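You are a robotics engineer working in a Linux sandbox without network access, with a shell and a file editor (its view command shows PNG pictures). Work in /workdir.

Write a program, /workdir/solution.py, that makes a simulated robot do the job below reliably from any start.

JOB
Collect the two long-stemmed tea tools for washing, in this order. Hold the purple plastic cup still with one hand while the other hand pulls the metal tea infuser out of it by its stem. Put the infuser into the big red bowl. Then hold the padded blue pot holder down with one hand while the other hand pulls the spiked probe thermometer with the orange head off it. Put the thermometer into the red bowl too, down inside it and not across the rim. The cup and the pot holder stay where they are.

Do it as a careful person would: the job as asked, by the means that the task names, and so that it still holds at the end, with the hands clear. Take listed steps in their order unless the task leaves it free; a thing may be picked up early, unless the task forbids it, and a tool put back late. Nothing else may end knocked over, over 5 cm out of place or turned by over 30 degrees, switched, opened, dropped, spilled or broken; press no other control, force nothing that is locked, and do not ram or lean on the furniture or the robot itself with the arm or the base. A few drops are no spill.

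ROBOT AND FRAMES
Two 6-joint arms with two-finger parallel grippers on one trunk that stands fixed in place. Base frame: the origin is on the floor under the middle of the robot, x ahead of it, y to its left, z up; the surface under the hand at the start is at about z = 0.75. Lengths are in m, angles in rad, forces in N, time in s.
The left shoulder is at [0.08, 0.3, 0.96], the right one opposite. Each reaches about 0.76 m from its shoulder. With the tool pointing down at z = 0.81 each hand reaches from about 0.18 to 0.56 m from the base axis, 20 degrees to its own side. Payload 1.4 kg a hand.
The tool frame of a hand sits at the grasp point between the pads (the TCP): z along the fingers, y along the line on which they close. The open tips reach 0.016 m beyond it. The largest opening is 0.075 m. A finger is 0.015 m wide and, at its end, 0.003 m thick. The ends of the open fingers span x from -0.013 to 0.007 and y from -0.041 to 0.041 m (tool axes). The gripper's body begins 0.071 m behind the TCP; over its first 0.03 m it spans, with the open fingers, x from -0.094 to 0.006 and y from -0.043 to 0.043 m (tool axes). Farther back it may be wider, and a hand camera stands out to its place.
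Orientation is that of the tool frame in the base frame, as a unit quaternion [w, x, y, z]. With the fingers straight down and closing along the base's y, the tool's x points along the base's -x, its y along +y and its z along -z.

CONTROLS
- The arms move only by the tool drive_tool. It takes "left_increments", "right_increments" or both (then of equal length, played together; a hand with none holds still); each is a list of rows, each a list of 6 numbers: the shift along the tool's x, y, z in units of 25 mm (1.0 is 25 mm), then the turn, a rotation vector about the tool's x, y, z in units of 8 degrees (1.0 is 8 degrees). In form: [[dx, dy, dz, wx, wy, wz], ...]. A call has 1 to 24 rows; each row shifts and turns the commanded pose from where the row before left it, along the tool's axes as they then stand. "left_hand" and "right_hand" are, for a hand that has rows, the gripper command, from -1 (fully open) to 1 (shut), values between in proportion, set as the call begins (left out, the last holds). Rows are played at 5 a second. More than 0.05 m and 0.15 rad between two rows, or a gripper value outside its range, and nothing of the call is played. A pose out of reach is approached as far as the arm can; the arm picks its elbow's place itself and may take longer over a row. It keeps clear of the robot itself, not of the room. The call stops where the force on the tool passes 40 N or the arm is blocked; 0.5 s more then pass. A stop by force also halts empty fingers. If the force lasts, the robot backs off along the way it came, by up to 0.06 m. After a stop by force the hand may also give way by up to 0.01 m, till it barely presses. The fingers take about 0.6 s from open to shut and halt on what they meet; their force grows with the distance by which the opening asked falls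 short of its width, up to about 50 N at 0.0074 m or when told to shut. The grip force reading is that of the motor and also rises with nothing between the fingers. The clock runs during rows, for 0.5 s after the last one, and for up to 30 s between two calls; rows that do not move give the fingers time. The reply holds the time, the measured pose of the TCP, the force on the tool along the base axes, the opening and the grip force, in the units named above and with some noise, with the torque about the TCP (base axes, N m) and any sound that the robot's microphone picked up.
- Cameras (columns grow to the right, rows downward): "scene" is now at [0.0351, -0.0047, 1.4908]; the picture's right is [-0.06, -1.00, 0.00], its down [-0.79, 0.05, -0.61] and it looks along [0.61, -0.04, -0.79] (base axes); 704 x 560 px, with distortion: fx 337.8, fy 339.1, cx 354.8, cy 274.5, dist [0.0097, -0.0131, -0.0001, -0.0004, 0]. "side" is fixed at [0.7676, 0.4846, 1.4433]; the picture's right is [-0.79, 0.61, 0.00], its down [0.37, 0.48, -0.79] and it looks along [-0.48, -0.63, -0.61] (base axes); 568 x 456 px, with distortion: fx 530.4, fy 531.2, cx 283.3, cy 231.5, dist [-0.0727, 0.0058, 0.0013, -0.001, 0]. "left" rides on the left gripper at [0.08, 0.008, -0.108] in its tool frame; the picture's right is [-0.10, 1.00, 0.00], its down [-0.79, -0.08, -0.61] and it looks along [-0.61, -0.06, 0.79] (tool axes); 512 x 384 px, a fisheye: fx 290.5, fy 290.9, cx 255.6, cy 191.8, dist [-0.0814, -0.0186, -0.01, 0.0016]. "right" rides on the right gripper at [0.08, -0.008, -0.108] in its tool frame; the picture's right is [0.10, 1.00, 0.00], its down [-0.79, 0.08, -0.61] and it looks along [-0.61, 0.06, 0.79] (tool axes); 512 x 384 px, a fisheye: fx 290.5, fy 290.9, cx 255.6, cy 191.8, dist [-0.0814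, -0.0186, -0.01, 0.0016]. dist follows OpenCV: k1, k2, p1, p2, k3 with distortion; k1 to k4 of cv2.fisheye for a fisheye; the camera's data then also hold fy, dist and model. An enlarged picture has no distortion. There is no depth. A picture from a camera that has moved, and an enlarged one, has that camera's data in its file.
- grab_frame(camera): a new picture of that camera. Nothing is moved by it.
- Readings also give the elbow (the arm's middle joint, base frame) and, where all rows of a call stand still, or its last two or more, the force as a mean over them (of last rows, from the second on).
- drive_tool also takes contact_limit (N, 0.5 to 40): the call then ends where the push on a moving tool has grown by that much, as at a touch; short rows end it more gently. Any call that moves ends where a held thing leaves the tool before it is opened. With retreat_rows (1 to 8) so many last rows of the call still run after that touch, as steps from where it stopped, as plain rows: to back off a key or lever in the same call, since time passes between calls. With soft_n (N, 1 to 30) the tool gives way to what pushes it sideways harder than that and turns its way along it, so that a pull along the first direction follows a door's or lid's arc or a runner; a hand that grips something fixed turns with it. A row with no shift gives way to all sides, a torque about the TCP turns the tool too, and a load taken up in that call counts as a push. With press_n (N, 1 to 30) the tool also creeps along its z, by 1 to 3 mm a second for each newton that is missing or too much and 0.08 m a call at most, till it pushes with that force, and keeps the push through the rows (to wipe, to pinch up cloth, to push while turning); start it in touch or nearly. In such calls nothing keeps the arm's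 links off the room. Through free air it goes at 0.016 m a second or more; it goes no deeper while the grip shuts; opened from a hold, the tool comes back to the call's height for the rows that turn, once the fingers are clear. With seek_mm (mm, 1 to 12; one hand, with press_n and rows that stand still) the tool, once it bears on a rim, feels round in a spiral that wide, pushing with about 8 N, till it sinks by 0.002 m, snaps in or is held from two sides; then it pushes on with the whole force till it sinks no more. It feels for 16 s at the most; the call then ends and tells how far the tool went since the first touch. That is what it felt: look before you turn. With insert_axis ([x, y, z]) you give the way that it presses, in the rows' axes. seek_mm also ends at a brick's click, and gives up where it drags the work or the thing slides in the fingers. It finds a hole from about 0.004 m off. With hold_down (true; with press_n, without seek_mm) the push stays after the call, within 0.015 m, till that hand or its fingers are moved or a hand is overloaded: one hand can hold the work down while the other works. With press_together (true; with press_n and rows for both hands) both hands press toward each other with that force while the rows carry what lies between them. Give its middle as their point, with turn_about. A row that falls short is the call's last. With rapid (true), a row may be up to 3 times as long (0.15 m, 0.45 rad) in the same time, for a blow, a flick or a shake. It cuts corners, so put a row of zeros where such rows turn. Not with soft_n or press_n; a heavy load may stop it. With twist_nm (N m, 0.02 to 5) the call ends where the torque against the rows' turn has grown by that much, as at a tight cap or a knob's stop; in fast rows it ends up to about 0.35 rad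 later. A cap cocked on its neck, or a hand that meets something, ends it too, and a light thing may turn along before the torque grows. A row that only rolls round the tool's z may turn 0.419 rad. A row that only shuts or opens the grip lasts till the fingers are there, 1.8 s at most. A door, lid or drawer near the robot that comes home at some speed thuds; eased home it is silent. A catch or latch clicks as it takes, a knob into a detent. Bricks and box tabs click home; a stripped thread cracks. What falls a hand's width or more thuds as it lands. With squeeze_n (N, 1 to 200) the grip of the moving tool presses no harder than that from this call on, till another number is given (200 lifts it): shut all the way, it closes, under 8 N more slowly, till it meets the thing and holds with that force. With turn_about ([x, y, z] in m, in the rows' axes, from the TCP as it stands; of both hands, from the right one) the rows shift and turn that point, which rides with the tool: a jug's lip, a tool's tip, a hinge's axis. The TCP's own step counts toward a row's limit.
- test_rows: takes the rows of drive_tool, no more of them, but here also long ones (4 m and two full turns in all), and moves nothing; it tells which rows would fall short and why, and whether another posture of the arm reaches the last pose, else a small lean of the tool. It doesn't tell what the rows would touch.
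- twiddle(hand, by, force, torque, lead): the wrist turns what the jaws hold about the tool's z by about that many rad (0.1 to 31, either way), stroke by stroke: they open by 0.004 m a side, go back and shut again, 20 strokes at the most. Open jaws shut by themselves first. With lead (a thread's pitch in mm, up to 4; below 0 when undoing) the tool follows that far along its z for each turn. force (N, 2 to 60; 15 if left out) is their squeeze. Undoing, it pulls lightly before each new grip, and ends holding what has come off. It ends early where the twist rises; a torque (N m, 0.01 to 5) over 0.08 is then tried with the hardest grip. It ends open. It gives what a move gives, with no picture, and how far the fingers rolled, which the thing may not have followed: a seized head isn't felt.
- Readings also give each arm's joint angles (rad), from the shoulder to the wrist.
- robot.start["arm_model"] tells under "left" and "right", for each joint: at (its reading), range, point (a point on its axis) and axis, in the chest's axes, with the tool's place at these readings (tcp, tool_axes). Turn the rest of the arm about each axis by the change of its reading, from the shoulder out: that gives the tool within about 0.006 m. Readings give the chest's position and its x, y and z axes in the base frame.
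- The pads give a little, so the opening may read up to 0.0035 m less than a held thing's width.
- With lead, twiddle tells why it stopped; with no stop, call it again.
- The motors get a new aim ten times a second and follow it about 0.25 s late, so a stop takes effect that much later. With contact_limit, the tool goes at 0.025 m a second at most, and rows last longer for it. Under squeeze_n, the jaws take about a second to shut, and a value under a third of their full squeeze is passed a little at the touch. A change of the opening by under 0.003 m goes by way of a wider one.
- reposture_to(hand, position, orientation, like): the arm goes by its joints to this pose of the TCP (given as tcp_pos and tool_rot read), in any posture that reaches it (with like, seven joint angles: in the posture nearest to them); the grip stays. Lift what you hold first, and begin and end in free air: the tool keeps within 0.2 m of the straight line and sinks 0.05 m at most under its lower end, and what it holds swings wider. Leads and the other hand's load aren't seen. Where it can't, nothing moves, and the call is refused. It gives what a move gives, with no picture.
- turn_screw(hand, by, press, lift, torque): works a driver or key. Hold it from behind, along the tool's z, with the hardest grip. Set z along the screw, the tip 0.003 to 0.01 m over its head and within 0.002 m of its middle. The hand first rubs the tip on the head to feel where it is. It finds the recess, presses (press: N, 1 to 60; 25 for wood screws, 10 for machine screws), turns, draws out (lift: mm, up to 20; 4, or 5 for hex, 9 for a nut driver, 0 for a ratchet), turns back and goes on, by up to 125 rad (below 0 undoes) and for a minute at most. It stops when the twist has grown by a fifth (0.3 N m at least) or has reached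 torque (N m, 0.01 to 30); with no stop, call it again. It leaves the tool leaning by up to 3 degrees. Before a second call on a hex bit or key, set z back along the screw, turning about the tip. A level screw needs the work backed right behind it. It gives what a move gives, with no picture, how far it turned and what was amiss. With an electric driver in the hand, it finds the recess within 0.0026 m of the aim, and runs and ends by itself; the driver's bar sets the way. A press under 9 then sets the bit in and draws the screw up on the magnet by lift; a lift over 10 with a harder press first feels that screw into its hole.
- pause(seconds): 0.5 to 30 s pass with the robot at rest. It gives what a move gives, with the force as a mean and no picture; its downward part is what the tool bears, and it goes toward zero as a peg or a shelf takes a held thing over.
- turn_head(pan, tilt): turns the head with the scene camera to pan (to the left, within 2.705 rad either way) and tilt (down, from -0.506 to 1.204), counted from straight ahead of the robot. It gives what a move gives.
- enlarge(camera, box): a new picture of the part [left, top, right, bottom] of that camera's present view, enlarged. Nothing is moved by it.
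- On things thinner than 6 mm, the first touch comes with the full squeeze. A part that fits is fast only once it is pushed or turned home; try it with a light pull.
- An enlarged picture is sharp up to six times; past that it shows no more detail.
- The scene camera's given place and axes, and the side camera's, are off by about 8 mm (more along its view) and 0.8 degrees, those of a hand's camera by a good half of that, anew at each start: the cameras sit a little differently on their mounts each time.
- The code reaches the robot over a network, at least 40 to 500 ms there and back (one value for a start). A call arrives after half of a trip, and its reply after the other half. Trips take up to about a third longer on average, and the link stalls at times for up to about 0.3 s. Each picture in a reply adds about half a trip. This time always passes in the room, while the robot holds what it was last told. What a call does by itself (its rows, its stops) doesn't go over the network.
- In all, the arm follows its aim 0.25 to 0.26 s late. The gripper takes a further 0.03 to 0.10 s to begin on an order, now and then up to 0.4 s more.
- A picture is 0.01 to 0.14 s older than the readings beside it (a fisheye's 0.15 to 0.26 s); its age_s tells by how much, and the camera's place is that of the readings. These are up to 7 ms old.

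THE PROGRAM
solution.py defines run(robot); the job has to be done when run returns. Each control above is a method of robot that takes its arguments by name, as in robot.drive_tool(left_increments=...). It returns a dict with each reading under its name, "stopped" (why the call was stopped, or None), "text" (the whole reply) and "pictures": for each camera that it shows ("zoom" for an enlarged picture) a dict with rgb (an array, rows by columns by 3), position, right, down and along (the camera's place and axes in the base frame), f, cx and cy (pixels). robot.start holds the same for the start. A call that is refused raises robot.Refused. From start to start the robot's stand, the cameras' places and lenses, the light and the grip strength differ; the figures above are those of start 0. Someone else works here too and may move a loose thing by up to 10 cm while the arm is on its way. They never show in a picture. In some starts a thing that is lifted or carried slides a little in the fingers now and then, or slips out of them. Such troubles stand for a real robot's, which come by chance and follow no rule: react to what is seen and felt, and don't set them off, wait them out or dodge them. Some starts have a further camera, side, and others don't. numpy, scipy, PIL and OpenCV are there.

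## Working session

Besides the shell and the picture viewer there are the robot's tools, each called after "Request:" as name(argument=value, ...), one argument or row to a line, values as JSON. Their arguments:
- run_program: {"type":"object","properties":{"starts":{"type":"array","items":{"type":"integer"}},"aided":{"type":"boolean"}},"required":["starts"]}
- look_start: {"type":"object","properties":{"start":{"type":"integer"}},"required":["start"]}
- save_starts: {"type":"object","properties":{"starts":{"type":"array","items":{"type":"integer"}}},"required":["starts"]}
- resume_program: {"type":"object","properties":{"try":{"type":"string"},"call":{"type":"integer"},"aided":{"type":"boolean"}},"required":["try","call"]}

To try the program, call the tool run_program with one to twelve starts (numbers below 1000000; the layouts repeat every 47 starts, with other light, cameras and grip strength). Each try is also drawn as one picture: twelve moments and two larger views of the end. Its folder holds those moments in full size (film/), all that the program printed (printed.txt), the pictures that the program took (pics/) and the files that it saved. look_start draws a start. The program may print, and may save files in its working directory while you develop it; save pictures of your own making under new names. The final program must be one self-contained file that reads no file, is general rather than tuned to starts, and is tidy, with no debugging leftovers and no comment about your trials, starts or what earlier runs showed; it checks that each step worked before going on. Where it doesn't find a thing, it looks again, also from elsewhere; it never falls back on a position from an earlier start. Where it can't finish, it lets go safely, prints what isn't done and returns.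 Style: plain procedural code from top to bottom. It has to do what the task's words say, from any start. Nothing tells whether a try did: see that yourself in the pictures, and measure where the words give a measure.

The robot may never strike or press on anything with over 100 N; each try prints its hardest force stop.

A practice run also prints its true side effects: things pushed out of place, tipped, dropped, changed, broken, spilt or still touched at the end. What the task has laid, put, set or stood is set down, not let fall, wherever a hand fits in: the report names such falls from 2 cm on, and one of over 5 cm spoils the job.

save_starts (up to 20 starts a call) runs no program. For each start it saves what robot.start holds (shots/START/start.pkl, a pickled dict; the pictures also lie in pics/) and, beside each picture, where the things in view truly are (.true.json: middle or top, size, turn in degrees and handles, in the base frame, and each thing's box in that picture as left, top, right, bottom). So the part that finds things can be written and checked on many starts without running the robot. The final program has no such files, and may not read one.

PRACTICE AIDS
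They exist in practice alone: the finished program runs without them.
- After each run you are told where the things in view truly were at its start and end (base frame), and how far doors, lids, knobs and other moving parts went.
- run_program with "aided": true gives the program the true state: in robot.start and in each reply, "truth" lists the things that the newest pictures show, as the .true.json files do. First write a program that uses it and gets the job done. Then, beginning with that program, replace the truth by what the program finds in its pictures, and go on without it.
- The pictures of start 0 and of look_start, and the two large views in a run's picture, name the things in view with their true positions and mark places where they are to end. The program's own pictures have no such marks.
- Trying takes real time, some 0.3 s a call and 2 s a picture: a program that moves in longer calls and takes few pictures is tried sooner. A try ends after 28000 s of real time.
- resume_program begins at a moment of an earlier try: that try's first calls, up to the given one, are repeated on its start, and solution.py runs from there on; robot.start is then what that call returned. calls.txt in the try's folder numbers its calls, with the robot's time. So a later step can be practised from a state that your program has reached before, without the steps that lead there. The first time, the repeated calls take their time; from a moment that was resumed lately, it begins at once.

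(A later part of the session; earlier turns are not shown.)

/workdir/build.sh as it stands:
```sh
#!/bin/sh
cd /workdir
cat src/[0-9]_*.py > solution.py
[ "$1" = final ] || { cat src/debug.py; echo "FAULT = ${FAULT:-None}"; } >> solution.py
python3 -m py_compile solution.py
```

```bash
cd /workdir && cat src/5_*.py
```

```text
# ---------------------------------------------------------------- out of the cup

def cup_pose(heading, pitch, height, back=0.0):
    return place('cup')[0] + height * UP - (0.012 + back) * level(heading), frame(heading, pitch)


def stem_pose(heading, pitch, up=0.0):
    R = frame(heading, pitch)
    return place('cup')[0] + (0.004 + STEM_GRIP + up) * UP - 0.009 * R[:, 2], R


def plan_pull(near=None, settled=0):
    """How the left hand holds the cup and the right one takes the stem; so many values of an earlier plan are kept."""
    def cost(v):
        q, total = effort('left', *cup_pose(*v[:3]))
        total += effort('left', *cup_pose(*v[:3], 0.03), q, 0.003)[1] / 2
        left, holding = parts('left', q, OPEN), body('left', q, 0.066)
        gaps, q = [room(np.vstack(left[:2]), ['cup', 'infuser']), room(np.vstack(left[2:]))], None
        for up in (0, 0.04, 0.07, 0.11):
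            q, value = effort('right', *stem_pose(*v[3:], up), q, 0.08 * up)
            total += value / (3 if up else 1)
            right = parts('right', q, 0.005 if up else 0.016)
            gaps += [room(np.vstack(right[2:]), ['infuser']), gap(np.vstack(right), holding if up else np.vstack(left))]
        return total + penalty(gaps) + 4 * (v[2] - 0.05) + 0.002 * v[3]

    bounds = [(-110, -35), (12, 38), (0.05, 0.068), (0, 90), (-2, 9)]
    bounds[:settled] = [(near[k], near[k]) for k in range(settled)]
    v, value = search(cost, bounds, 300 if near is None else 100 - 15 * settled, near)
    if value > 8:
        raise Trouble('both hands do not fit at the cup')
    return v


def load(hand, name):
    """Notes that a tool, which lay at a known place, now rides in a hand."""
    p, R = pose(hand)
    S['load'][hand] = moved(S['lying'].pop(name), -p @ R, R.T)
    S[name] = hand


def pull_infuser(robot):
    """The left hand waits beside the cup, the right one comes round the stem, the left holds, the right pulls."""
    for hand, opening in (('right', 0.04), ('left', OPEN)):
        heading = heading_of(place('cup')[0] - shoulder(hand))
        open_to(robot, hand, opening)
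        travel(robot, hand, place('cup')[0] + 0.23 * UP - 0.2 * level(heading), frame(heading, 50))
        look(robot, hand, 'cup')
    plan = plan_pull()
    p, R = cup_pose(*plan[:3], 0.06)
    travel(robot, 'left', p + 0.01 * UP, R)
    look(robot, 'left', 'cup')
    plan = plan_pull(plan)
    travel(robot, 'right', *stem_pose(*plan[3:], 0.055))
    look(robot, 'left', 'cup')
    S['exit']['right'] = 0.03, 0.06 * UP
    straight(robot, 'right', *stem_pose(*plan[3:], 0.016))
    look(robot, 'right', 'cup')
    plan = plan_pull(plan, 2)
    straight(robot, 'right', *stem_pose(*plan[3:]), within=0.003)
    open_to(robot, 'right', 0.016)

    S['exit']['left'] = OPEN, 0.012 * UP - 0.055 * level(plan[0])
    straight(robot, 'left', *cup_pose(*plan[:3], 0.028))
    look(robot, 'left', 'cup')
    straight(robot, 'left', *cup_pose(*plan[:3]), within=0.004)
    if not grip(robot, 'left', 9, (0.052, 0.072)):
        raise Trouble('the cup is not in the grip')
    S['P'] = loosened(S['P'], 'cup', 0.1)
    absorb(take(robot, 'right'), ['cup'])

    p, R = stem_pose(*plan_pull(plan, 3)[3:])
    for _ in range(4):
        straight(robot, 'right', p, R, within=0.004)
        if grip(robot, 'right', TOOLS['infuser']['squeeze'], THIN['widths']):
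            break
        on_knob = S['now']['right_gripper_width'] > 0.005
        p = p + 0.004 * (-UP if on_knob else R[:, 2])
        open_to(robot, 'right', 0.024)
    else:
        raise Trouble('the stem is not in the grip')
    load('right', 'infuser')
    S['exit']['right'] = None, 0.1 * UP
    p, R = pose('right')
    straight(robot, 'right', p + 0.12 * UP, R, within=0.022)
    del S['exit']['right']
    park(robot, 'left')


# ---------------------------------------------------------------- off the pot holder or the table

def pick_pose(name, hold, back, pitch, lean, up=0.0):
    """From above and across a lying tool, with the fingertips just over what it lies on."""
    origin, axes = own_frame(S['lying'][name], TOOLS[name]['shape'])
    heading, p = heading_of(axes[:, 0]) + back, origin + hold['x'] * axes[:, 0]
    R = turn(np.radians(lean) * level(heading)) @ frame(heading, pitch)
    tips = p + np.array([[x, side * hold['opening'] / 2, 0.016] for x in (-0.011, 0.007) for side in (1, -1)]) @ R.T
    return p + R[:, 2] / R[2, 2] * (max(0, lowest(S['lying'][name]) + 0.002 - tips[:, 2].min()) + up), R


def plan_pick(name):
    """Which hand takes a lying tool, and how. A hand that has not reached into the bowl is the last choice."""
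    def cost(hand, hold, back, v):
        p, R = pick_pose(name, hold, back, *v)
        q, total = effort(hand, p, R)
        groups = parts(hand, q, hold['opening'])
        q, value = effort(hand, *pick_pose(name, hold, back, *v, 0.05), q)
        gaps = [room(np.vstack(groups[:2]), [name, 'table', 'pad']), room(np.vstack(groups[2:])),
                room(body(hand, q), [name])]
        shallow = max(0, (origin + hold['x'] * axes[:, 0] - p) @ R[:, 2] - 0.011)
        return total + value + penalty(gaps) + 600 * shallow + 3e-4 * ((v[0] - 78) ** 2 + v[1] ** 2) + 0.002 * back

    origin, axes = own_frame(S['lying'][name], TOOLS[name]['shape'])
    best = (9, None, None)
    for rank, hold in enumerate(TOOLS[name]['holds']):
        for hand in OTHER if best[0] > 1 else ():
            for back in (0, 180):
                v, value = search(lambda v: cost(hand, hold, back, v), [(35, 115), (-45, 45)], 60)
                dislike = value + 0.3 * rank + 5 * (hand == S['too_short'])
                if value < 2.6 and dislike < best[0]:
                    best = dislike, hand, (hold, back, *v)
    if not best[1]:
        raise Trouble('the %s lies where no hand can take it' % name)
    return best[1:]


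def press_pose(u, v, heading, pitch, roll, up=0.0):
    foot, axes = place('pad')
    R = frame(heading, pitch, roll)
    corner = min((R @ [x, 0, 0.016] for x in (-0.011, 0.007)), key=lambda point: point[2])
    return foot + axes @ [u, v, PAD_TOP + up] - corner, R


def plan_press(hand, pick):
    """Where a hand presses on the pot holder, clear of the other one as that takes the thermometer."""
    def cost(v):
        q, total = effort(hand, *press_pose(*v))
        groups = parts(hand, q, 0)
        q, value = effort(hand, *press_pose(*v, 0.05), q)
        gaps = [room(np.vstack(groups[:2]), ['pad', 'table']) - 0.006, room(np.vstack(groups[2:])) - 0.004,
                gap(lifted, np.vstack(groups)) - 0.006, gap(other[1], body(hand, q, 0)) - 0.01]
        gaps += [gap(spheres, np.vstack(groups)) - 0.01 for spheres in other]
        return total + value + penalty(gaps) + 2e-4 * (v[3] - 85) ** 2 + 20 * (v[0] ** 2 + v[1] ** 2)

    other = [body(OTHER[hand], posture(OTHER[hand], *pick_pose('thermometer', *pick, up))[0], 0.05) for up in (0, 0.05)]
    lifted = S['lying']['thermometer'] + [0, 0, 0.04, 0]
    radial = heading_of(place('pad')[0] - shoulder(hand))
    v, value = search(cost, [(-0.062, 0.062), (-0.062, 0.062), (radial - 60, radial + 60), (45, 90), (-140, 140)], 450)
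    if value > 8:
        raise Trouble('both hands do not fit at the pot holder')
    return v


def hold_pad(robot, hand, pick):
    """Sets the shut fingertips on the pot holder and lets the joints' aims lead as far as a push of 5 N needs."""
    press = plan_press(hand, pick)
    open_to(robot, hand, 0)
    travel(robot, hand, *press_pose(*press, 0.07))
    before = layout()
    if 'pad' not in absorb(take(robot, hand), things()) + survey(robot)[1] or np.abs(layout() - before).max() > 0.02:
        raise Trouble('things have been moved')
    S['exit'][hand] = None, 0.05 * UP
    straight(robot, hand, *press_pose(*press, 0.008), within=0.006)
    p, R = press_pose(*press)
    q = line(hand, p, R)[-1]
    _, _, points, axes = true_chain(hand, q)
    drive(robot, hand, [q, q + np.insert(np.cross(axes, p - points) @ (-5 * UP) / STIFFNESS, 2, 0)], 0.004, free=False)
    off = pose(hand)[0] - p
    if off[2] < -0.009 or np.linalg.norm(off) > 0.02:
        raise Trouble('the pot holder is not held down')


def from_under_rim(name):
    """How far a lying tool has to be drawn away from the bowl before it can be lifted."""
    out = (S['lying'][name][:, :3] - place('bowl')[0]) * [1, 1, 0]
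    distance = np.linalg.norm(out, axis=1) - S['lying'][name][:, 3]
    return (0.12 - distance.min()) * (distance.min() < 0.102) * unit(out[distance.argmin()])


def pick_up(robot, name):
    """Takes a lying tool. If it is the thermometer on the pot holder, the other hand holds that down meanwhile."""
    hand, pick = plan_pick(name)
    hold = pick[0]
    on_pad = name == 'thermometer' and any(surface(point) == TABLE + PAD_TOP for point in S['lying'][name][:, :3])
    if on_pad:
        hold_pad(robot, OTHER[hand], pick)
    open_to(robot, hand, hold['opening'])
    for up in (0.09, 0.035):
        travel(robot, hand, *pick_pose(name, *pick, up))
        look(robot, hand, 'head' if name == 'thermometer' else None)
    S['exit'][hand] = hold['opening'], pick_pose(name, *pick, 0.05)[0] - pick_pose(name, *pick)[0]
    straight(robot, hand, *pick_pose(name, *pick), within=0.003)
    if not grip(robot, hand, TOOLS[name]['squeeze'], hold['widths']):
        raise Trouble('the %s is not in the grip' % name)
    if name == 'thermometer':
        S['P'] = loosened(S['P'], 'head', 0.1)
        absorb(take(robot, hand), ['head'])
    aside, (p, R) = from_under_rim(name), pick_pose(name, *pick, 0.05)
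    load(hand, name)
    del S['exit'][hand]
    if aside.any():
        straight(robot, hand, pose(hand)[0] + aside + 0.01 * UP, R)
    straight(robot, hand, p + aside, R)
    if on_pad:
        park(robot, hand)
        park(robot, OTHER[hand])


# ---------------------------------------------------------------- into the bowl

def resting(shape, heading, slope, aside):
    """Origin and axes of a tool that lies at a slope in the bowl, as low as it can."""
    R = turn([0, 0, np.radians(heading)]) @ turn([0, -np.radians(slope), 0])
    spheres = moved(shape, aside * R[:, 1], R)
    shifts = np.outer(np.linspace(-0.1, 0.0, 101), level(heading))
    r = np.linalg.norm(spheres[:, :2] + shifts[:, None, :2], axis=2)
    wall = np.interp(r + 0.7 * spheres[:, 3], *BOWL_INSIDE.T, right=1)
    heights = (wall + 0.8 * spheres[:, 3] - spheres[:, 2]).max(1)
    return place('bowl')[0] + aside * R[:, 1] + shifts[heights.argmin()] + heights.min() * UP, R


def carry_pose(name, origin, axes, lean):
    """The pose of the hand that puts its tool at an origin and axes, with the fingers leaning to one side."""
    held_at, held_axes = own_frame(S['load'][S[name]], TOOLS[name]['shape'])
    along = held_axes[:, 0]
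    upward = unit(along[2] * along - UP)
    R = axes @ turn([np.radians(lean), 0, 0]) @ np.array([along, np.cross(upward, along), upward])
    return origin - R @ held_at, R


def lay_pose(name, heading, slope, aside, lean, up=0.0):
    origin, axes = resting(TOOLS[name]['shape'], heading, slope, aside)
    return carry_pose(name, origin + up * UP - 0.003 * level(heading), axes, lean)


def release_opening(hand):
    return max(0.026, S['now'][hand + '_gripper_width'] + 0.015)


def plan_lay(name):
    """Which way a tool is laid in the bowl, and the cost. The first lies across the way the second will come."""
    def cost(v):
        q, total = effort(S[name], *lay_pose(name, *v))
        groups = parts(S[name], q, release_opening(S[name]))
        q, value = effort(S[name], *lay_pose(name, *v, 0.07), q)
        gaps = [room(np.vstack(groups[:-1])) - 0.004, room(body(S[name], q)), room(groups[-1], ['bowl', 'table'])]
        total += 0.3 * abs(level(v[0]) @ unit(place('bowl')[0] - shoulder('left'))) * (name == 'infuser')
        return total + value + penalty(gaps) + 0.02 * (v[1] - 22) + 2e-4 * v[3] ** 2 + 2500 * v[2] ** 2

    v, value = search(cost, [(-180, 180), (22, 36), (-0.015, 0.015), (-35, 35)], 360)
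    return v, value


def put_down(robot, name, pose_at):
    """Lowers a held tool until it rests, lets it go and leaves; pose_at maps a height over the goal to a pose."""
    hand = S[name]
    S['exit'][hand] = None, 0.07 * UP
    lower(robot, hand, pose_at)
    S['lying'][name] = moved(S['load'].pop(hand), *pose(hand))
    S[name] = 'unknown'
    open_to(robot, hand, release_opening(hand))
    park(robot, hand)


def aside_pose(name, x, y, heading, up=0.0):
    axes = turn([0, 0, np.radians(heading)])
    height = TABLE + MAT + up - lowest(TOOLS[name]['shape'])
    return carry_pose(name, np.array([x, y, height]) - TOOLS[name]['holds'][0]['x'] * axes[:, 0], axes, 0)


def set_aside(robot, name):
    """Lays a held tool on a free part of the table, as near the middle as there is room."""
    def cost(v):
        q, total = effort(hand, *aside_pose(name, *v))
        return total + penalty([room(body(hand, q, OPEN), ['table']) - 0.015]) + 3 * abs(v[1])

    hand = S[name]
    v = search(cost, [(0.42, 0.56), (-0.4, 0.4), (-180, 180)])[0]
    travel(robot, hand, *aside_pose(name, *v, 0.06))
    straight(robot, hand, *aside_pose(name, *v, 0.028))
    put_down(robot, name, lambda up: aside_pose(name, *v, up))


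def lay_in_bowl(robot, name):
    hand, (v, value) = S[name], plan_lay(name)
    if value > 4.5:
        S['too_short'] = hand
        set_aside(robot, name)
        raise Trouble('the %s hand cannot reach into the bowl with that grip' % hand)
    travel(robot, hand, *lay_pose(name, *v, 0.11))
    look(robot, hand, 'bowl')
    S['exit'][hand] = None, 0.07 * UP
    straight(robot, hand, *lay_pose(name, *v, 0.045), step=0.012)
    look(robot, hand, 'bowl')
    straight(robot, hand, *lay_pose(name, *v, 0.028), within=0.006)
    put_down(robot, name, lambda up: lay_pose(name, *v, up))
    origin, R = resting(TOOLS[name]['shape'], v[0], 10, v[2])
    S['laid'][name] = moved(TOOLS[name]['shape'], origin - place('bowl')[0], R)


# ---------------------------------------------------------------- the job

def begin(robot):
    start = robot.start
    S.update(infuser='unknown', thermometer='out',  # Where a tool is: 'cup', 'out', a hand, 'bowl' or 'unknown'.
             x=np.zeros(52), P=np.eye(52), found=set(),  # The estimate, its covariance and the things that it holds.
             lying={}, load={}, laid={},  # A tool's spheres: in the base frame, in its hand, from the bowl's foot.
             filling=1.0,  # The area of the bowl that was not red before the present tool went in.
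             tried=[], too_short=None,  # Where the infuser seemed to lie; a hand that did not reach into the bowl.
             exit={},  # For a hand at work, the opening and the shift by which it leaves.
             joints={}, slack={}, looked={},  # An arm's angles, the lead of its aim, its angles at its last picture.
             model={}, levers={}, eye={}, chest=np.array(start['chest position']), random=np.random.default_rng(0))
    for hand in OTHER:
        S['model'][hand] = {key: np.array(value, float) for key, value in start['arm_model'][hand].items()}
    note(start)
    for hand in OTHER:
        p, _, points, axes = chain(hand, joints(hand))
        S['levers'][hand] = jacobian(p, points, axes)[:3]
        S['eye'][hand] = find_eye(hand, start['pictures'][hand])
        S['slack'][hand], S['looked'][hand] = np.zeros(7), joints(hand)
        S['exit'][hand] = None, 0.07 * UP
        reset(hand, 0, ARM_SPREAD)
    face(robot, 0)


def clear_hands(robot):
    """Notes which tool has slipped out, if any, and takes both hands out of the way."""
    for name, tool in TOOLS.items():
        if S[name] in OTHER and not grip(robot, S[name], tool['squeeze'], (EMPTY, OPEN)):
            del S['load'][S[name]]
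            S[name] = 'unknown'
    if S['infuser'] == 'out':
        S['infuser'] = 'unknown'
    last_come_first = list(S['exit'])[::-1]
    for hand in sorted(last_come_first, key=lambda hand: hand not in S['load']):
        back_out(robot, hand)
    if S['found']:
        survey(robot)
    park_both(robot)


def collect(robot, name):
    """Brings a tool into the bowl from wherever it now is."""
    if S[name] == 'unknown':
        find_tool(robot, name)
    if S[name] != 'bowl':
        S['filling'] = filling(find_things(robot))
    if S[name] == 'cup':
        pull_infuser(robot)
    if S[name] == 'out':
        pick_up(robot, name)
    if S[name] in OTHER:
        lay_in_bowl(robot, name)
        find_tool(robot, name)
    if S[name] != 'bowl':
        raise Trouble('the %s is not in the bowl' % name)


def do_job(robot):
    clear_hands(robot)
    for name in TOOLS:
        collect(robot, name)


def let_go(robot):
    clear_hands(robot)
    for name in TOOLS:
        if S[name] in OTHER:
            set_aside(robot, name)
    for hand in OTHER:
        open_to(robot, hand, OPEN)


def keep_trying(robot, work, tries):
    for _ in range(tries):
        try:
            work(robot)
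            return
        except (Trouble, robot.Refused) as trouble:
            print('Trouble:', trouble)


def run(robot):
    begin(robot)
    keep_trying(robot, do_job, 8)
    keep_trying(robot, let_go, 3)
    for name in TOOLS:
        print('The %s is in the bowl.' % name if S[name] == 'bowl' else 'Not done: the %s is not in the bowl.' % name)
```

```bash
cd /workdir && cat src/4_*.py
```

```text
# ---------------------------------------------------------------- cameras

def to_pixels(picture, Q):
    """Pixels of points given in the camera's axes."""
    if picture.get('model') == 'fisheye':
        r = np.hypot(Q[:, 0], Q[:, 1]) + 1e-12
        a = np.minimum(np.arctan2(r, Q[:, 2]), 1.15)
        xy = Q[:, :2] * (a * np.polyval(np.r_[picture['dist'][::-1], 1], a * a) / r)[:, None]
    else:
        xy = Q[:, :2] / np.maximum(Q[:, 2:], 0.02)
    return xy * [picture['f'], picture.get('fy', picture['f'])] + [picture['cx'], picture['cy']]


def to_rays(picture, uv):
    xy = (np.atleast_2d(uv) - [picture['cx'], picture['cy']]) / [picture['f'], picture.get('fy', picture['f'])]
    r = np.linalg.norm(xy, axis=1) + 1e-12
    a = np.arctan(r)
    if picture.get('model') == 'fisheye':
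        t = np.linspace(0, 1.15, 400)
        a = np.interp(r, t * np.polyval(np.r_[picture['dist'][::-1], 1], t * t), t)
    return np.column_stack([xy * (np.sin(a) / r)[:, None], np.cos(a)])


def camera_axes(picture):
    return np.array([picture['right'], picture['down'], picture['along']], float)


def viewpoint(picture, x=None):
    """Where the camera of a picture truly was, and its axes as rows."""
    x = S['x'] if x is None else x
    if picture['camera'] == 'scene':
        error = x[SLOT['scene']]
        return picture['position'] + error[:3], camera_axes(picture) @ turn(error[3:]).T
    eye = S['eye'][picture['camera']]
    p, R = true_chain(picture['camera'], joints(picture['camera']), x)[:2]
    return p + R @ eye['position'], eye['axes'] @ R.T


def project(picture, points):
    position, axes = viewpoint(picture)
    return to_pixels(picture, (np.atleast_2d(points) - position) @ axes.T)


def on_plane(picture, uv, z):
    position, axes = viewpoint(picture)
    rays = to_rays(picture, uv) @ axes
    return position + rays * ((z - position[2]) / np.minimum(rays[:, 2], -1e-3))[:, None]


def silhouette(picture, points):
    """Mask of the convex hull of points."""
    mask = np.zeros(picture['rgb'].shape[:2], np.uint8)
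    position, axes = viewpoint(picture)
    Q = (points - position) @ axes.T
    Q = Q[Q[:, 2] > 0.35 * np.linalg.norm(Q, axis=1)]
    if len(Q) > 2:
        cv2.fillConvexPoly(mask, cv2.convexHull(to_pixels(picture, Q).round().astype(np.int32)), 1)
    return mask


def skin(spheres):
    directions = np.vstack([np.eye(3), -np.eye(3), lathe([(0.82, -0.57), (0.82, 0.57)], 6)])
    return (spheres[:, None, :3] + spheres[:, None, 3:] * directions).reshape(-1, 3)


def grown(mask, pixels):
    return cv2.dilate(mask, cv2.getStructuringElement(cv2.MORPH_ELLIPSE, (2 * pixels + 1,) * 2))


def hidden(picture, depth=9.0):
    """Mask of what the arms cover up to some distance from the camera, and of the picture's border."""
    mask, position = np.ones(picture['rgb'].shape[:2], np.uint8), viewpoint(picture)[0]
    mask[1:-1, 1:-1] = 0
    for hand in OTHER:
        groups = parts(hand, joints(hand), S['now'][hand + '_gripper_width'])
        own = hand == picture['camera']
        for spheres in groups[:3] + groups[8:] if own else groups:
            near = own | (np.linalg.norm(spheres[:, :3] - position, axis=1) - spheres[:, 3] < depth)
            mask |= silhouette(picture, skin(spheres[near] + [0, 0, 0, 0 if own else 0.008]))
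    if picture.get('model') == 'fisheye':
        v, u = np.indices(mask.shape)
        mask[np.hypot(u - picture['cx'], v - picture['cy']) > 0.93 * picture['f']] = 1
    return grown(mask, 2)


def colour_masks(g):
    a, b = g[..., 0] - g[..., 1], g[..., 2] - g[..., 1]
    masks = {'purple': (a > 0.1) & (b > 0.04) & (b + 0.6 * a > 0.33), 'blue': (a < -0.1) & (b > 0.22),
             'red': a > 0.65, 'orange': (a > 0.5) & (b < -0.1)}
    masks = {colour: cv2.morphologyEx(mask.astype(np.uint8), cv2.MORPH_OPEN, np.ones((3, 3), np.uint8))
             for colour, mask in masks.items()}
    step = cv2.morphologyEx(np.dstack([a, b]), cv2.MORPH_GRADIENT, np.ones((5, 5), np.uint8))
    return dict(masks, edge=np.linalg.norm(step, axis=2) > 0.16)


def blobs(mask):
    _, labels, stats, _ = cv2.connectedComponentsWithStats(mask)
    return [(labels == k).astype(np.uint8) for k in np.argsort(-stats[:, 4]) if k > 0 and stats[k, 4] > 40]


def prepared(picture, camera):
    g = np.log(cv2.GaussianBlur(picture['rgb'].astype(np.float32), (0, 0), 0.9) + 6)
    return dict(picture, camera=camera, log=g, light=g.max(2), colours=colour_masks(g))


def take(robot, camera, box=None):
    reply = robot.grab_frame(camera=camera) if box is None else robot.enlarge(camera=camera, box=box)
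    return prepared(reply['pictures'][camera if box is None else 'zoom'], camera)


def find_eye(hand, picture):
    """The camera's place in the tool frame, from where the edges of the open fingers lie in its picture."""
    p, R = read_pose(hand)
    position, axes = (picture['position'] - p) @ R, camera_axes(picture) @ R
    corners = np.array([[0.0072, 0.0392, 0.0161], [0.0097, 0.043, -0.0146], [0.0098, 0.0579, -0.0514],
                        [-0.0038, 0.0372, 0.0155], [-0.0464, 0.0392, -0.033]])
    edges = [(corners[a] * [1, s, 1], corners[b] * [1, s, 1], n) for s in (1, -1)
             for a, b, n in ((0, 1, 12), (1, 2, 16), (0, 3, 5), (3, 4, 18))]
    points = np.vstack([a + np.outer((np.arange(n) + 0.5) / n, b - a) for a, b, n in edges])
    ahead = points + np.vstack([np.tile(0.001 * unit(b - a), (n, 1)) for a, b, n in edges])
    along = to_pixels(picture, (ahead - position) @ axes.T) - to_pixels(picture, (points - position) @ axes.T)
    along /= np.linalg.norm(along, axis=1)[:, None]
    g = cv2.GaussianBlur(np.log(picture['rgb'].astype(np.float32) + 12), (0, 0), 1.2)
    g = np.dstack([g.mean(2), 3 * (g[..., 0] - g[..., 1]), 2 * (g[..., 1] - g[..., 2])])
    slopes = cv2.Sobel(g, cv2.CV_32F, 1, 0), cv2.Sobel(g, cv2.CV_32F, 0, 1)
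    for step, n in ((0.0012, 14), (0.0003, 6)):
        trials = position + (np.indices((2 * n + 1,) * 3).reshape(3, -1).T - n) * step
        uv = to_pixels(picture, (points - trials[:, None]).reshape(-1, 3) @ axes.T).reshape(len(trials), -1, 2)
        gx, gy = [cv2.remap(s, uv.astype(np.float32), None, cv2.INTER_LINEAR) for s in slopes]
        across = np.linalg.norm(gx * along[:, 1:] - gy * along[:, :1], axis=2)
        position = trials[np.sqrt(across).mean(1).argmax()]
    return {'position': position, 'axes': axes}


# ---------------------------------------------------------------- the estimate

def shape_at(name, x=None):
    values = (S['x'] if x is None else x)[SLOT[name]]
    return SHAPE[name] @ turn([0, 0, values[3]]).T + values[:3]


def beyond(rays, points):
    """By what angle each ray passes outside the silhouette of a convex set of points."""
    w = unit(rays.mean(0))
    e = unit(np.cross(w, [0.8, 0.5, 0.1]))
    flat = points @ np.array([e, np.cross(w, e)]).T / np.maximum(points @ w, 1e-3)[:, None]
    hull = points[cv2.convexHull(flat.astype(np.float32), returnPoints=False)[:, 0]]
    normals = np.cross(hull, np.roll(hull, -1, 0))
    normals *= (-np.sign(normals @ points.mean(0)) / (np.linalg.norm(normals, axis=1) + 1e-15))[:, None]
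    return (rays @ normals.T).max(1)


def farthest(picture, name):
    """About how far from the camera a thing's outline lies at most."""
    return np.percentile(np.linalg.norm(shape_at(name) - viewpoint(picture)[0], axis=1), 60 if name == 'cup' else 100)


def outlines(picture, names):
    """For each thing, rays along the free outline of the blobs that lie about where it is expected."""
    expected = {name: silhouette(picture, shape_at(name)) for name in names}
    found = {}
    for name in names:
        covered = hidden(picture, farthest(picture, name))
        near, mask = grown(expected[name], 36), np.zeros_like(covered)
        rivals = [m for other, m in expected.items() if other != name and COLOUR[other] == COLOUR[name]]
        for blob in blobs(picture['colours'][COLOUR[name]]):
            overlap = (blob & expected[name]).sum()
            if (blob & near).sum() > 0.5 * blob.sum() and all((blob & rival).sum() <= overlap for rival in rivals):
                mask |= blob
        if mask.sum() <= max(100, 0.15 * (expected[name] > covered).sum()):
            continue
        if name == 'head' and (unit(viewpoint(picture)[0] - place(name)[0])[2] < 0.42
                               or (expected[name] & covered).sum() > 0.6 * expected[name].sum()):
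            continue
        uv = np.vstack(cv2.findContours(mask, cv2.RETR_EXTERNAL, cv2.CHAIN_APPROX_NONE)[0])[:, 0]
        rays = to_rays(picture, uv)
        usable = picture['colours']['edge'] > covered
        if name != 'head':
            usable &= grown(picture['colours']['purple' if name == 'bowl' else 'red'], 4) == 0
        for rival in rivals:
            if (mask & rival).sum() > 0.2 * rival.sum():
                usable &= grown(rival, 8) == 0
        keep = (beyond(rays, rays) * picture['f'] > -2.5) & usable[uv[:, 1], uv[:, 0]]
        if keep.sum() > 50:
            found[name] = rays[keep][::1 + keep.sum() // 60]
    return found


def loosened(P, name, amount):
    """The covariance after a thing may have been moved, or an arm may have bent otherwise, by some amount."""
    P = P.copy()
    spread = ARM_DRIFT if name in OTHER else np.array([0.03, 0.03, 0.003, 0.3])
    P[SLOT[name], SLOT[name]] += np.diag(amount * spread) ** 2
    return P


def reset(name, values, spread):
    """Forgets what was known of a part of the estimate."""
    where = np.arange(len(S['x']))[name if isinstance(name, slice) else SLOT[name]]
    S['x'][where], S['P'][where, :], S['P'][:, where] = values, 0, 0
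    S['P'][where, where] = np.square(spread)


def fit(picture, seen, P):
    """The estimate that best fits both the outlines and what was known: its cost, values, covariance and misfits."""
    distance = {name: np.linalg.norm(place(name)[0] - viewpoint(picture)[0]) for name in seen}
    sigma = np.concatenate([np.full(len(rays), np.hypot(0.7 / picture['f'], ROUGH[name] / distance[name]))
                            for name, rays in seen.items()])
    share = np.concatenate([np.full(len(rays), 12 / len(rays)) for rays in seen.values()])
    free = np.concatenate([np.arange(len(P))[SLOT[name]] for name in [picture['camera'], *seen]])

    def misfit(x):
        position, axes = viewpoint(picture, x)
        return (np.concatenate([beyond(rays, (shape_at(name, x) - position) @ axes.T) for name, rays in seen.items()])
                + 0.8 / picture['f']) / sigma

    x, known = S['x'].copy(), np.linalg.inv(P)
    for scale in (40, 20, 10, 5, 3, 2, 1.5, 1.5, 1.5):
        r, J = misfit(x), np.zeros((len(sigma), len(x)))
        for k in free:
            J[:, k] = (misfit(x + 1e-4 * np.eye(len(x))[k]) - r) / 1e-4
        weight = share / (1 + (r / scale) ** 2) / max(1, scale / 5)
        H = known + J.T @ (J * weight[:, None])
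        x += np.linalg.solve(H, known @ (S['x'] - x) - J.T @ (weight * r))
    r = misfit(x)
    cost = (x - S['x']) @ known @ (x - S['x']) + 2.25 * share @ np.log1p(r * r / 2.25)
    pieces = np.split(np.abs(r), np.cumsum([len(rays) for rays in seen.values()])[:-1])
    return cost, x, np.linalg.inv(H), {name: np.median(piece) for name, piece in zip(seen, pieces)}


def absorb(picture, names, needed=()):
    """Refines the estimate with a picture, allowing that things were moved; returns the things that it showed."""
    hand = picture['camera']
    if hand in OTHER:
        reset(slice(SLOT[hand].stop - 6, SLOT[hand].stop), 0, ARM_SPREAD[-6:])
        S['P'] = loosened(S['P'], hand, 0.2 + 0.8 * min(1, np.linalg.norm(joints(hand) - S['looked'][hand])))
        S['looked'][hand] = joints(hand)
    seen = outlines(picture, names)
    while seen and set(needed) <= set(seen):
        P = S['P']
        for name in seen:
            P = loosened(P, name, 0.02)
        best = fit(picture, seen, P)
        for _ in range(2):
            if best[0] < 16 + 8 * len(seen):
                break
            trials = [(fit(picture, seen, loosened(P, name, 1)), name) for name in seen]
            result, name = min(trials, key=lambda trial: trial[0][0])
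            if result[0] > best[0] - 14:
                break
            best, P = result, loosened(P, name, 1)
        worst = max(best[3], key=best[3].get)
        if best[3][worst] < 2:
            S['x'], S['P'] = best[1:3]
            break
        del seen[worst]
    update_lying()
    return list(seen)


def update_lying():
    for name, spheres in S['laid'].items():
        S['lying'][name] = moved(spheres, place('bowl')[0], np.eye(3))
    if S['infuser'] == 'cup':
        S['lying']['infuser'] = moved(INFUSER, place('cup')[0] + 0.004 * UP, turn([0, -np.pi / 2, 0]))
    if S['thermometer'] == 'out':
        S['lying']['thermometer'] = moved(THERMOMETER, place('head')[0] + 0.0085 * UP, place('head')[1])


def things():
    return ['cup', 'bowl', 'pad'] + ['head'] * (S['thermometer'] == 'out')


def known_things():
    return [name for name in things() if name in S['found']]


def layout():
    return np.array([place(name)[0] for name in things()])


def in_place(picture, name):
    """Whether a thing's colour fills most of the place where it is expected and stops near its outline."""
    expected, colour = silhouette(picture, shape_at(name)), picture['colours'][COLOUR[name]]
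    free = hidden(picture, farthest(picture, name)) == 0
    if name == 'head':
        free &= grown(silhouette(picture, shape_at('bowl')), 8) <= expected
    inside, around = (expected > 0) & free, (grown(expected, 30) > grown(expected, 12)) & free
    return colour[inside].sum() > 0.6 * inside.sum() and colour[around].sum() <= 0.15 * around.sum()


def look(robot, hand, target):
    """Takes in what a hand's camera sees. It is Trouble if the target is not there or things have been moved."""
    before, picture = layout(), take(robot, hand)
    seen = absorb(picture, [name for name in things() if name != 'pad'], [target] if target else [])
    if target and target not in seen and not in_place(picture, target):
        raise Trouble('the %s is not where it was' % target)
    if np.linalg.norm(layout() - before, axis=1).max() > 0.028:
        raise Trouble('things have been moved')


# ---------------------------------------------------------------- finding things

def values_along(picture, start, headings, span, aside=0.0, layer='log'):
    """For each heading from a point, a layer of a picture over a span of distances, on that line or beside it."""
    along = np.array([level(heading) for heading in headings])[:, None]
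    P = start + along * np.linspace(*span, 20)[:, None] + aside * np.cross(UP, along)
    uv = project(picture, P.reshape(-1, 3)).astype(np.float32).reshape(len(P), -1, 2)
    return cv2.remap(picture[layer], uv, None, cv2.INTER_LINEAR, borderMode=cv2.BORDER_REPLICATE)


def stripe(picture, start, headings, span, aside):
    """For each heading from a point, how much the line over a span of distances differs from both its sides."""
    middle, one, two = [values_along(picture, start, headings, span, side) for side in (0, aside, -aside)]
    return np.median(np.minimum(np.linalg.norm(middle - one, axis=2), np.linalg.norm(middle - two, axis=2)), axis=1)


def pixels_per_metre(picture):
    return picture['f'] / np.linalg.norm(viewpoint(picture)[0] - place('pad')[0])


def dark_spots(picture):
    """Pixels of dark spots of about the size of the infuser's knob, the darkest first."""
    scale = pixels_per_metre(picture)
    disc = cv2.getStructuringElement(cv2.MORPH_ELLIPSE, (int(0.03 * scale) | 1,) * 2)
    dark = cv2.morphologyEx(cv2.GaussianBlur(picture['light'], (0, 0), 0.003 * scale), cv2.MORPH_BLACKHAT, disc)
    v, u = np.nonzero((dark == cv2.dilate(dark, disc)) & (dark > 0.3) & (hidden(picture) == 0))
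    return np.column_stack([u, v])[np.argsort(-dark[v, u])]


def knob_over_cup(picture):
    knob = place('cup')[0] + KNOB * UP
    return any(np.linalg.norm(on_plane(picture, uv, knob[2]) - knob) < 0.02 for uv in dark_spots(picture))


def infuser_likeness(picture, knob, headings):
    """For each heading, the weakest of the signs of a dark round knob, a thin bright stem and a grey dotted basket."""
    stem, basket = (knob + 0.003 * UP, headings, (0.016, 0.075)), (knob + 0.012 * UP, headings, (0.092, 0.124))
    black = values_along(picture, knob, [0], (0, 0), layer='light').mean()
    around = values_along(picture, knob, headings, (0.016, 0.02), layer='light').mean(1)
    dark = min((np.percentile(around, 5) - black) / 0.5, (np.median(picture['light']) - black) / 0.7)
    tint = np.max([np.median(np.ptp(values_along(picture, *basket, aside), axis=2), axis=1) - 35 * abs(aside)
                   for aside in (-0.006, 0, 0.006)], axis=0)
    signs = [(np.median(values_along(picture, *stem, layer='light'), axis=1) - black) / 0.75,
             (np.percentile(values_along(picture, *basket, layer='light'), 75, axis=1) - black) / 0.95,
             stripe(picture, *stem, 0.007) / 0.36, stripe(picture, *basket, 0.034) / 0.33, 2.4 - 4 * tint,
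             np.median(values_along(picture, *basket, layer='dots'), axis=1) / 0.8]
    return np.minimum(dark, np.min(signs, axis=0))


def spot_infuser(picture):
    """Looks for the infuser lying on the table, but not where a hand has twice found nothing, and notes where."""
    scale, headings, best = pixels_per_metre(picture), np.arange(0, 360, 2), (0.8, None, None)
    corners = cv2.cornerMinEigenVal(picture['light'], int(0.024 * scale) | 1, 3)
    picture = dict(picture, dots=0.02 * scale * np.sqrt(np.maximum(0, corners)))
    taken = silhouette(picture, shape_at('bowl'))
    if S['thermometer'] == 'out':
        taken |= grown(silhouette(picture, shape_at('head')), 3)
    for u, v in dark_spots(picture)[:60]:
        knob = on_plane(picture, (u, v), surface(on_plane(picture, (u, v), TABLE + 0.012)[0]) + 0.01)[0]
        in_vain = sum(np.linalg.norm(knob - tried) < 0.015 for tried in S['tried'])
        if 0.27 < knob[0] < 0.85 and abs(knob[1]) < 0.55 and not taken[v, u] and in_vain < 2:
            likeness = infuser_likeness(picture, knob, headings)
            if likeness.max() > best[0]:
                best = likeness.max(), knob, headings[likeness.argmax()]
    if best[1] is not None:
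        R = turn([0, 0, np.radians(best[2] + 180)]) @ turn([0, 0.085, 0])
        S['lying']['infuser'] = moved(INFUSER, best[1] - KNOB * R[:, 0], R)
        S['tried'].append(best[1])
    return best[1] is not None


def filling(picture):
    """The area within the bowl's rim that is not red."""
    opening = silhouette(picture, place('bowl')[0] + lathe([(0.096, BOWL[-1, 1])])) > 0
    return np.pi * 0.096 ** 2 * (1 - picture['colours']['red'][opening].sum() / max(1, opening.sum()))


def probe_heading(picture, middle, axis):
    """The heading on which a probe leaves a head that lies along an axis, or None."""
    headings = [axis + back + off for back in (0, 180) for off in range(-12, 13, 2)]
    clearness = np.max([stripe(picture, middle + aside * level(axis + 90), headings, (0.045, 0.13), 0.006)
                        for aside in np.linspace(-0.008, 0.008, 9)], axis=0)
    return headings[clearness.argmax()] if clearness.max() > 0.2 else None


def spot(picture, name):
    """Looks over the table for a thing by colour and size, and puts the estimate there."""
    colour, height, smallest, largest = {
        'cup': ('purple', 0.05, 0.002, 0.016), 'bowl': ('red', 0.07, 0.012, 0.08),
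        'pad': ('blue', 0.01, 0.005, 0.05), 'head': ('orange', 0.008, 0.0007, 0.0045)}[name]
    taken = hidden(picture)
    if name == 'head' and 'bowl' in S['found']:
        taken |= silhouette(picture, shape_at('bowl'))
    for blob in blobs(picture['colours'][colour]):
        hull = cv2.convexHull(cv2.findNonZero(blob))[:, 0]
        P = on_plane(picture, hull, FOOT[name] + height)[:, :2].astype(np.float32)
        centre, sides, angle = cv2.minAreaRect(P)
        if (not (smallest < cv2.contourArea(P) < largest and 0.15 < centre[0] < 1 and abs(centre[1]) < 0.7)
                or (grown(blob, 3) & taken).sum() > 0.1 * blob.sum()
                or (blob & picture['colours'][COLOUR[name]]).sum() < 0.25 * blob.sum()):
            continue
        foot = np.r_[centre, FOOT[name]]
        if name == 'head':
            foot[2] = surface(foot)
            angle = probe_heading(picture, foot + height * UP, angle + 90 * (sides[0] < sides[1]))
        if angle is not None:
            reset(name, [*foot, np.radians(angle)], [0.04, 0.04, 0.002, 0.2])
            S['found'].add(name)
            return True
    return False


def table_picture(robot):
    """An enlarged picture of the part of the table that the arms reach."""
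    overview = S['overview']
    uv = project(overview, np.array([[x, y, TABLE] for x in (0.27, 0.88) for y in (-0.42, 0.42)]))
    size = np.array(overview['rgb'].shape[1::-1]) - 1
    return take(robot, 'scene', [int(v) for v in np.r_[np.clip(uv.min(0), 0, size), np.clip(uv.max(0), 0, size)]])


def survey(robot):
    """Takes in what the head camera sees of the table; returns the picture and the things that it showed."""
    picture = table_picture(robot)
    seen = absorb(picture, known_things())
    seen += [name for name in known_things() if name not in seen and in_place(picture, name)]
    if [name for name in things() if name not in seen and spot(picture, name)]:
        seen += absorb(picture, known_things())
    return picture, seen


def face(robot, pan):
    note(robot.turn_head(pan=pan, tilt=0.92))
    reset('scene', 0, SCENE_SPREAD)
    S['overview'] = take(robot, 'scene')
    return S['overview']


def look_around(robot, finder):
    """Tries a finder on pictures from each free hand over the table and from the turned head, until it succeeds."""
    def found_in(picture):
        absorb(picture, known_things())
        success = finder(picture)
        absorb(picture, known_things() if success else [])
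        return success

    found = False
    for hand in OTHER:
        for x, pitch in ((0.5, 70), (0.38, 85)):
            if not found and hand not in S['load']:
                travel(robot, hand, np.array([x, 0.18 * SIDE[hand], TABLE + 0.24]), frame(-30 * SIDE[hand], pitch))
                found = found_in(take(robot, hand))
        park(robot, hand)
    if not found:
        found = any(found_in(face(robot, pan)) for pan in (0.45, -0.45))
        face(robot, 0)
    return found


def find_things(robot):
    """Finds all that stands on the table; returns the head camera's picture of it."""
    picture, seen = survey(robot)
    for name in things():
        if name not in seen:
            if not look_around(robot, lambda view: spot(view, name)):
                raise Trouble('the %s is not to be seen' % name)
            picture, seen = survey(robot)
    return picture


def spot_tool(picture, name):
    if name == 'infuser' and knob_over_cup(picture):
        S[name] = 'cup'
    elif spot_infuser(picture) if name == 'infuser' else spot(picture, 'head'):
        S[name] = 'out'
    update_lying()
    return S[name] != 'unknown'


def find_tool(robot, name):
    """Finds a tool whose place is not known: in the bowl, in the cup or lying somewhere."""
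    picture = find_things(robot)
    if filling(picture) > S['filling'] + TOOLS[name]['area'] and (name == 'infuser' or not spot(picture, 'head')):
        S[name] = 'bowl'
        return
    S['laid'].pop(name, None)
    S['lying'].pop(name, None)
    if not spot_tool(picture, name) and not look_around(robot, lambda view: spot_tool(view, name)):
        raise Trouble('the %s is not to be seen' % name)
```

```bash
cd /workdir && ./build.sh && tail -3 solution.py && cat src/debug.py | head -130 && cat dev/sum.sh
```

```text
    print(' ' * 1450)
    _pk.dump((dict(robot.start), _LOG, _STATES), open('log.pkl', 'wb'))
FAULT = None


# ================= development hooks =================
import pickle as _pk, time as _time, traceback as _tb
_LOG = []; _STATES = {}; _last = [None]
import copy as _copy
def _snap():
    return _copy.deepcopy({k: v for k, v in S.items() if k not in ('now', 'overview', 'truth', 'fits') and not k.startswith('picture')})
class _Rec:
    def __init__(self, robot):
        self._r = robot; self.start = robot.start; self.Refused = robot.Refused; self.n = 0
    def __getattr__(self, name):
        f = getattr(self._r, name)
        def g(**k):
            _last[0] = _snap(); r = f(**k); self.n += 1; S['n'] = self.n
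            for t in r.get('truth') or []:
                o = S.get('truth', {}).get(t['name'])
                if o and 'centre' in t and t['name'] in ('purple plastic cup', 'popcorn bowl', 'pot holder') and np.linalg.norm(np.subtract(t['centre'], o['centre'])) > 0.004: print('   [%d] TRUTH MOVED' % self.n, t['name'], o['centre'], t['centre'])
            if 'heard' in r.get('text', ''): print('   [%d]' % self.n, [l for l in r['text'].split('\n') if 'heard' in l])
            if r.get('truth'): S['truth'] = {**S.get('truth', {}), **{t['name']: t for t in r['truth'] if 'centre' in t}}
            if r.get('stopped'): print('   [%d] STOPPED' % self.n, r['stopped'])
            _LOG.append((name, k, dict(r)))
            _STATES[self.n - 1] = _last[0]; _last[0] = None
            return r
        return g
_absorb = absorb
_fit = fit
def fit(picture, seen, P):
    r = _fit(picture, seen, P); S['fits'].append((round(r[0]), {k: round(float(v), 1) for k, v in r[3].items()})); return r
def absorb(picture, names, *a):
    S['fits'] = []; x0 = S['x'].copy(); t = _time.process_time()
    h = picture['camera']; p0 = pose(h)[0] if h != 'scene' else 0
    r = _absorb(picture, names, *a)
    d = {n: (1000 * (S['x'] - x0)[SLOT[n]][:3]).round().astype(int).tolist() for n in r}
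    print('   [%s] %s' % (S.get('n'), h), 'dtcp', (1000 * (pose(h)[0] - p0)).round().tolist() if h != 'scene' else '', d, S['fits'][:1], len(S['fits']), S['fits'][-1:] if len(S['fits']) > 1 else '')
    return r
_straight = straight
def straight(robot, hand, p, R, **k):
    n0 = S.get('n')
    _straight(robot, hand, p, R, **k)
    a, b = pose(hand)
    print('   [%s-%s] straight %s' % (n0 + 1, S.get('n'), hand), p.round(3), 'err', (1000 * (a - p)).round(1), np.degrees(turn_vector(b @ R.T)).round(1), 'room %.3f gap %.3f' % (room(np.vstack(parts(hand, joints(hand), 0.03)[2:8])), gap(body('left'), body('right'))))
def _traced(name):
    f = globals()[name]
    def g(robot, *a):
        print('STEP', name, [x for x in a if isinstance(x, str)], 'at call', S.get('n'), S['infuser'], S['thermometer'], 't', S['now']['t'])
        return f(robot, *a)
    globals()[name] = g
for _n in ('pull_infuser', 'pick_up', 'lay_in_bowl', 'set_aside', 'find_tool', 'look_around', 'clear_hands'): _traced(_n)
_grip = grip
def grip(robot, hand, *a):
    r = _grip(robot, hand, *a); print('   [%s] grip' % S.get('n'), hand, S['now'][hand + '_gripper_width'], r); return r
_drive = drive
def drive(robot, hand, route, step=0.025, free=True):
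    r = _drive(robot, hand, route, step, free)
    if not free: print('   [%s] contact move' % S.get('n'), (1000 * (pose(hand)[0] - true_chain(hand, route[-1])[0])).round(1), S['now'][hand + '_ft_force'])
    return r
_call = call
_F = {}
def call(robot, **k):
    if isinstance(FAULT, dict) and not _F:
        rng = np.random.default_rng(int(1e5 * abs(np.sum(robot.start['left_tcp_pos']) + 7 * np.sum(robot.start['right_tcp_pos']))))
        _F.update({n: int(rng.integers(*FAULT[n])) for n in FAULT}); print('FAULT plan', _F)
    for name in _F:
        hand = S[name]; key = hand + '_increments'
        if hand in OTHER and key in k and _F[name] >= 0 and np.any(k[key]):
            if _F[name] < len(k[key]):
                _call(robot, **{key: k[key][:_F[name] + 1]}); _F[name] = -1
                print('FAULT drop', name, pose(hand)[0].round(3))
                _call(robot, **{key: [[0.0] * 6] * 4, hand + '_hand': -0.3}); _call(robot, **{key: [[0.0] * 6] * 6, hand + '_hand': 1.0})
                S['now']['stopped'] = 'slipped'; return False
            _F[name] -= len(k[key])
    return _call(robot, **k)
_lay = lay_in_bowl
_count = {'infuser': 0, 'thermometer': 0}
def lay_in_bowl(robot, name):
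    if isinstance(FAULT, tuple) and _count[name] < FAULT[name == 'thermometer']:
        _count[name] += 1; hand = S[name]
        rng = np.random.default_rng(int(1e5 * abs(np.sum(robot.start['left_tcp_pos']))) + _count[name] + 10 * len(name))
        want = np.array([rng.uniform(0.44, 0.62), rng.uniform(-0.15, 0.3), rng.uniform(-180, 180)])
        def cost(v):
            q, total = effort(hand, *aside_pose(name, *v))
            return total + penalty([room(body(hand, q, 0.04), ['table']) - 0.004]) + 3 * np.linalg.norm(v[:2] - want[:2]) + 0.1 * (1 - np.cos(np.radians(v[2] - want[2])))
        v, val = search(cost, [(0.42, 0.66), (-0.4, 0.4), (-180, 180)]); print('SHUFFLE', name, v.round(3), round(val, 2))
        travel(robot, hand, *aside_pose(name, *v, 0.06))
        straight(robot, hand, *aside_pose(name, *v, 0.028))
        put_down(robot, name, lambda up: aside_pose(name, *v, up))
        if name == 'infuser' and _count[name] == 1:
            for h in OTHER:
                travel(robot, h, np.array([0.5, 0.2 * SIDE[h], TABLE + 0.25]), frame(-30 * SIDE[h], 70)); absorb(take(robot, h), known_things()); park(robot, h)
        raise Trouble('shuffled')
    return _lay(robot, name)
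_pick = pick_up
def pick_up(robot, name):
    t = S.get('truth', {}).get({'infuser': 'tea infuser', 'thermometer': 'probe thermometer'}[name])
    o, a = own_frame(S['lying'][name], TOOLS[name]['shape'])
    print('LYING', name, (o + (0.07 if name == 'infuser' else 0.058) * a[:, 0]).round(3), round(heading_of(a[:, 0])), t and {k: t[k] for k in t if k not in ('name', 'box')})
    return _pick(robot, name)
_shifted = set()
def _shifting(name, which):
    f = globals()[name]
    def g(robot, *a):
        key = (name,) + a
        if FAULT == 'shift' and key not in _shifted:
            _shifted.add(key)
            rng = np.random.default_rng(int(1e5 * abs(np.sum(robot.start['left_tcp_pos']))) + len(_shifted))
            d = rng.uniform(0.015, 0.1) * level(rng.uniform(0, 360))[:2]; names = which[int(rng.integers(len(which)))]
            for n in names: S['x'][SLOT[n]][:2] += d
            update_lying(); print('SHIFT', names, d.round(3))
        return f(robot, *a)
    globals()[name] = g
_shifting('pull_infuser', [['cup']]); _shifting('lay_in_bowl', [['bowl']]); _shifting('pick_up', [['head'], ['head', 'pad']])
_keep = keep_trying
def keep_trying(robot, work, tries):
    return _keep(robot, work, tries + (sum(FAULT) if isinstance(FAULT, tuple) and work is do_job else 0))
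_run = run
def run(robot):
    np.set_printoptions(suppress=True, linewidth=200)
    try:
        _run(_Rec(robot))
    except Exception:
        print(_tb.format_exc())
    print('cpu', _time.process_time(), 'est', {n: S['x'][SLOT[n]].round(4).tolist() for n in ('cup', 'bowl', 'pad', 'head')})
    print(' ' * 1450)
    _pk.dump((dict(robot.start), _LOG, _STATES), open('log.pkl', 'wb'))
#!/bin/sh
# short summary of a batch
for d in /workdir/runs/$1_*; do echo "== $(basename $d)"; grep -hE "TROUBLE|STOPPED|TRUTH|heard|Traceback|Error|not done" $d/printed.txt | cut -c1-170 | head -${2:-12}; done
```

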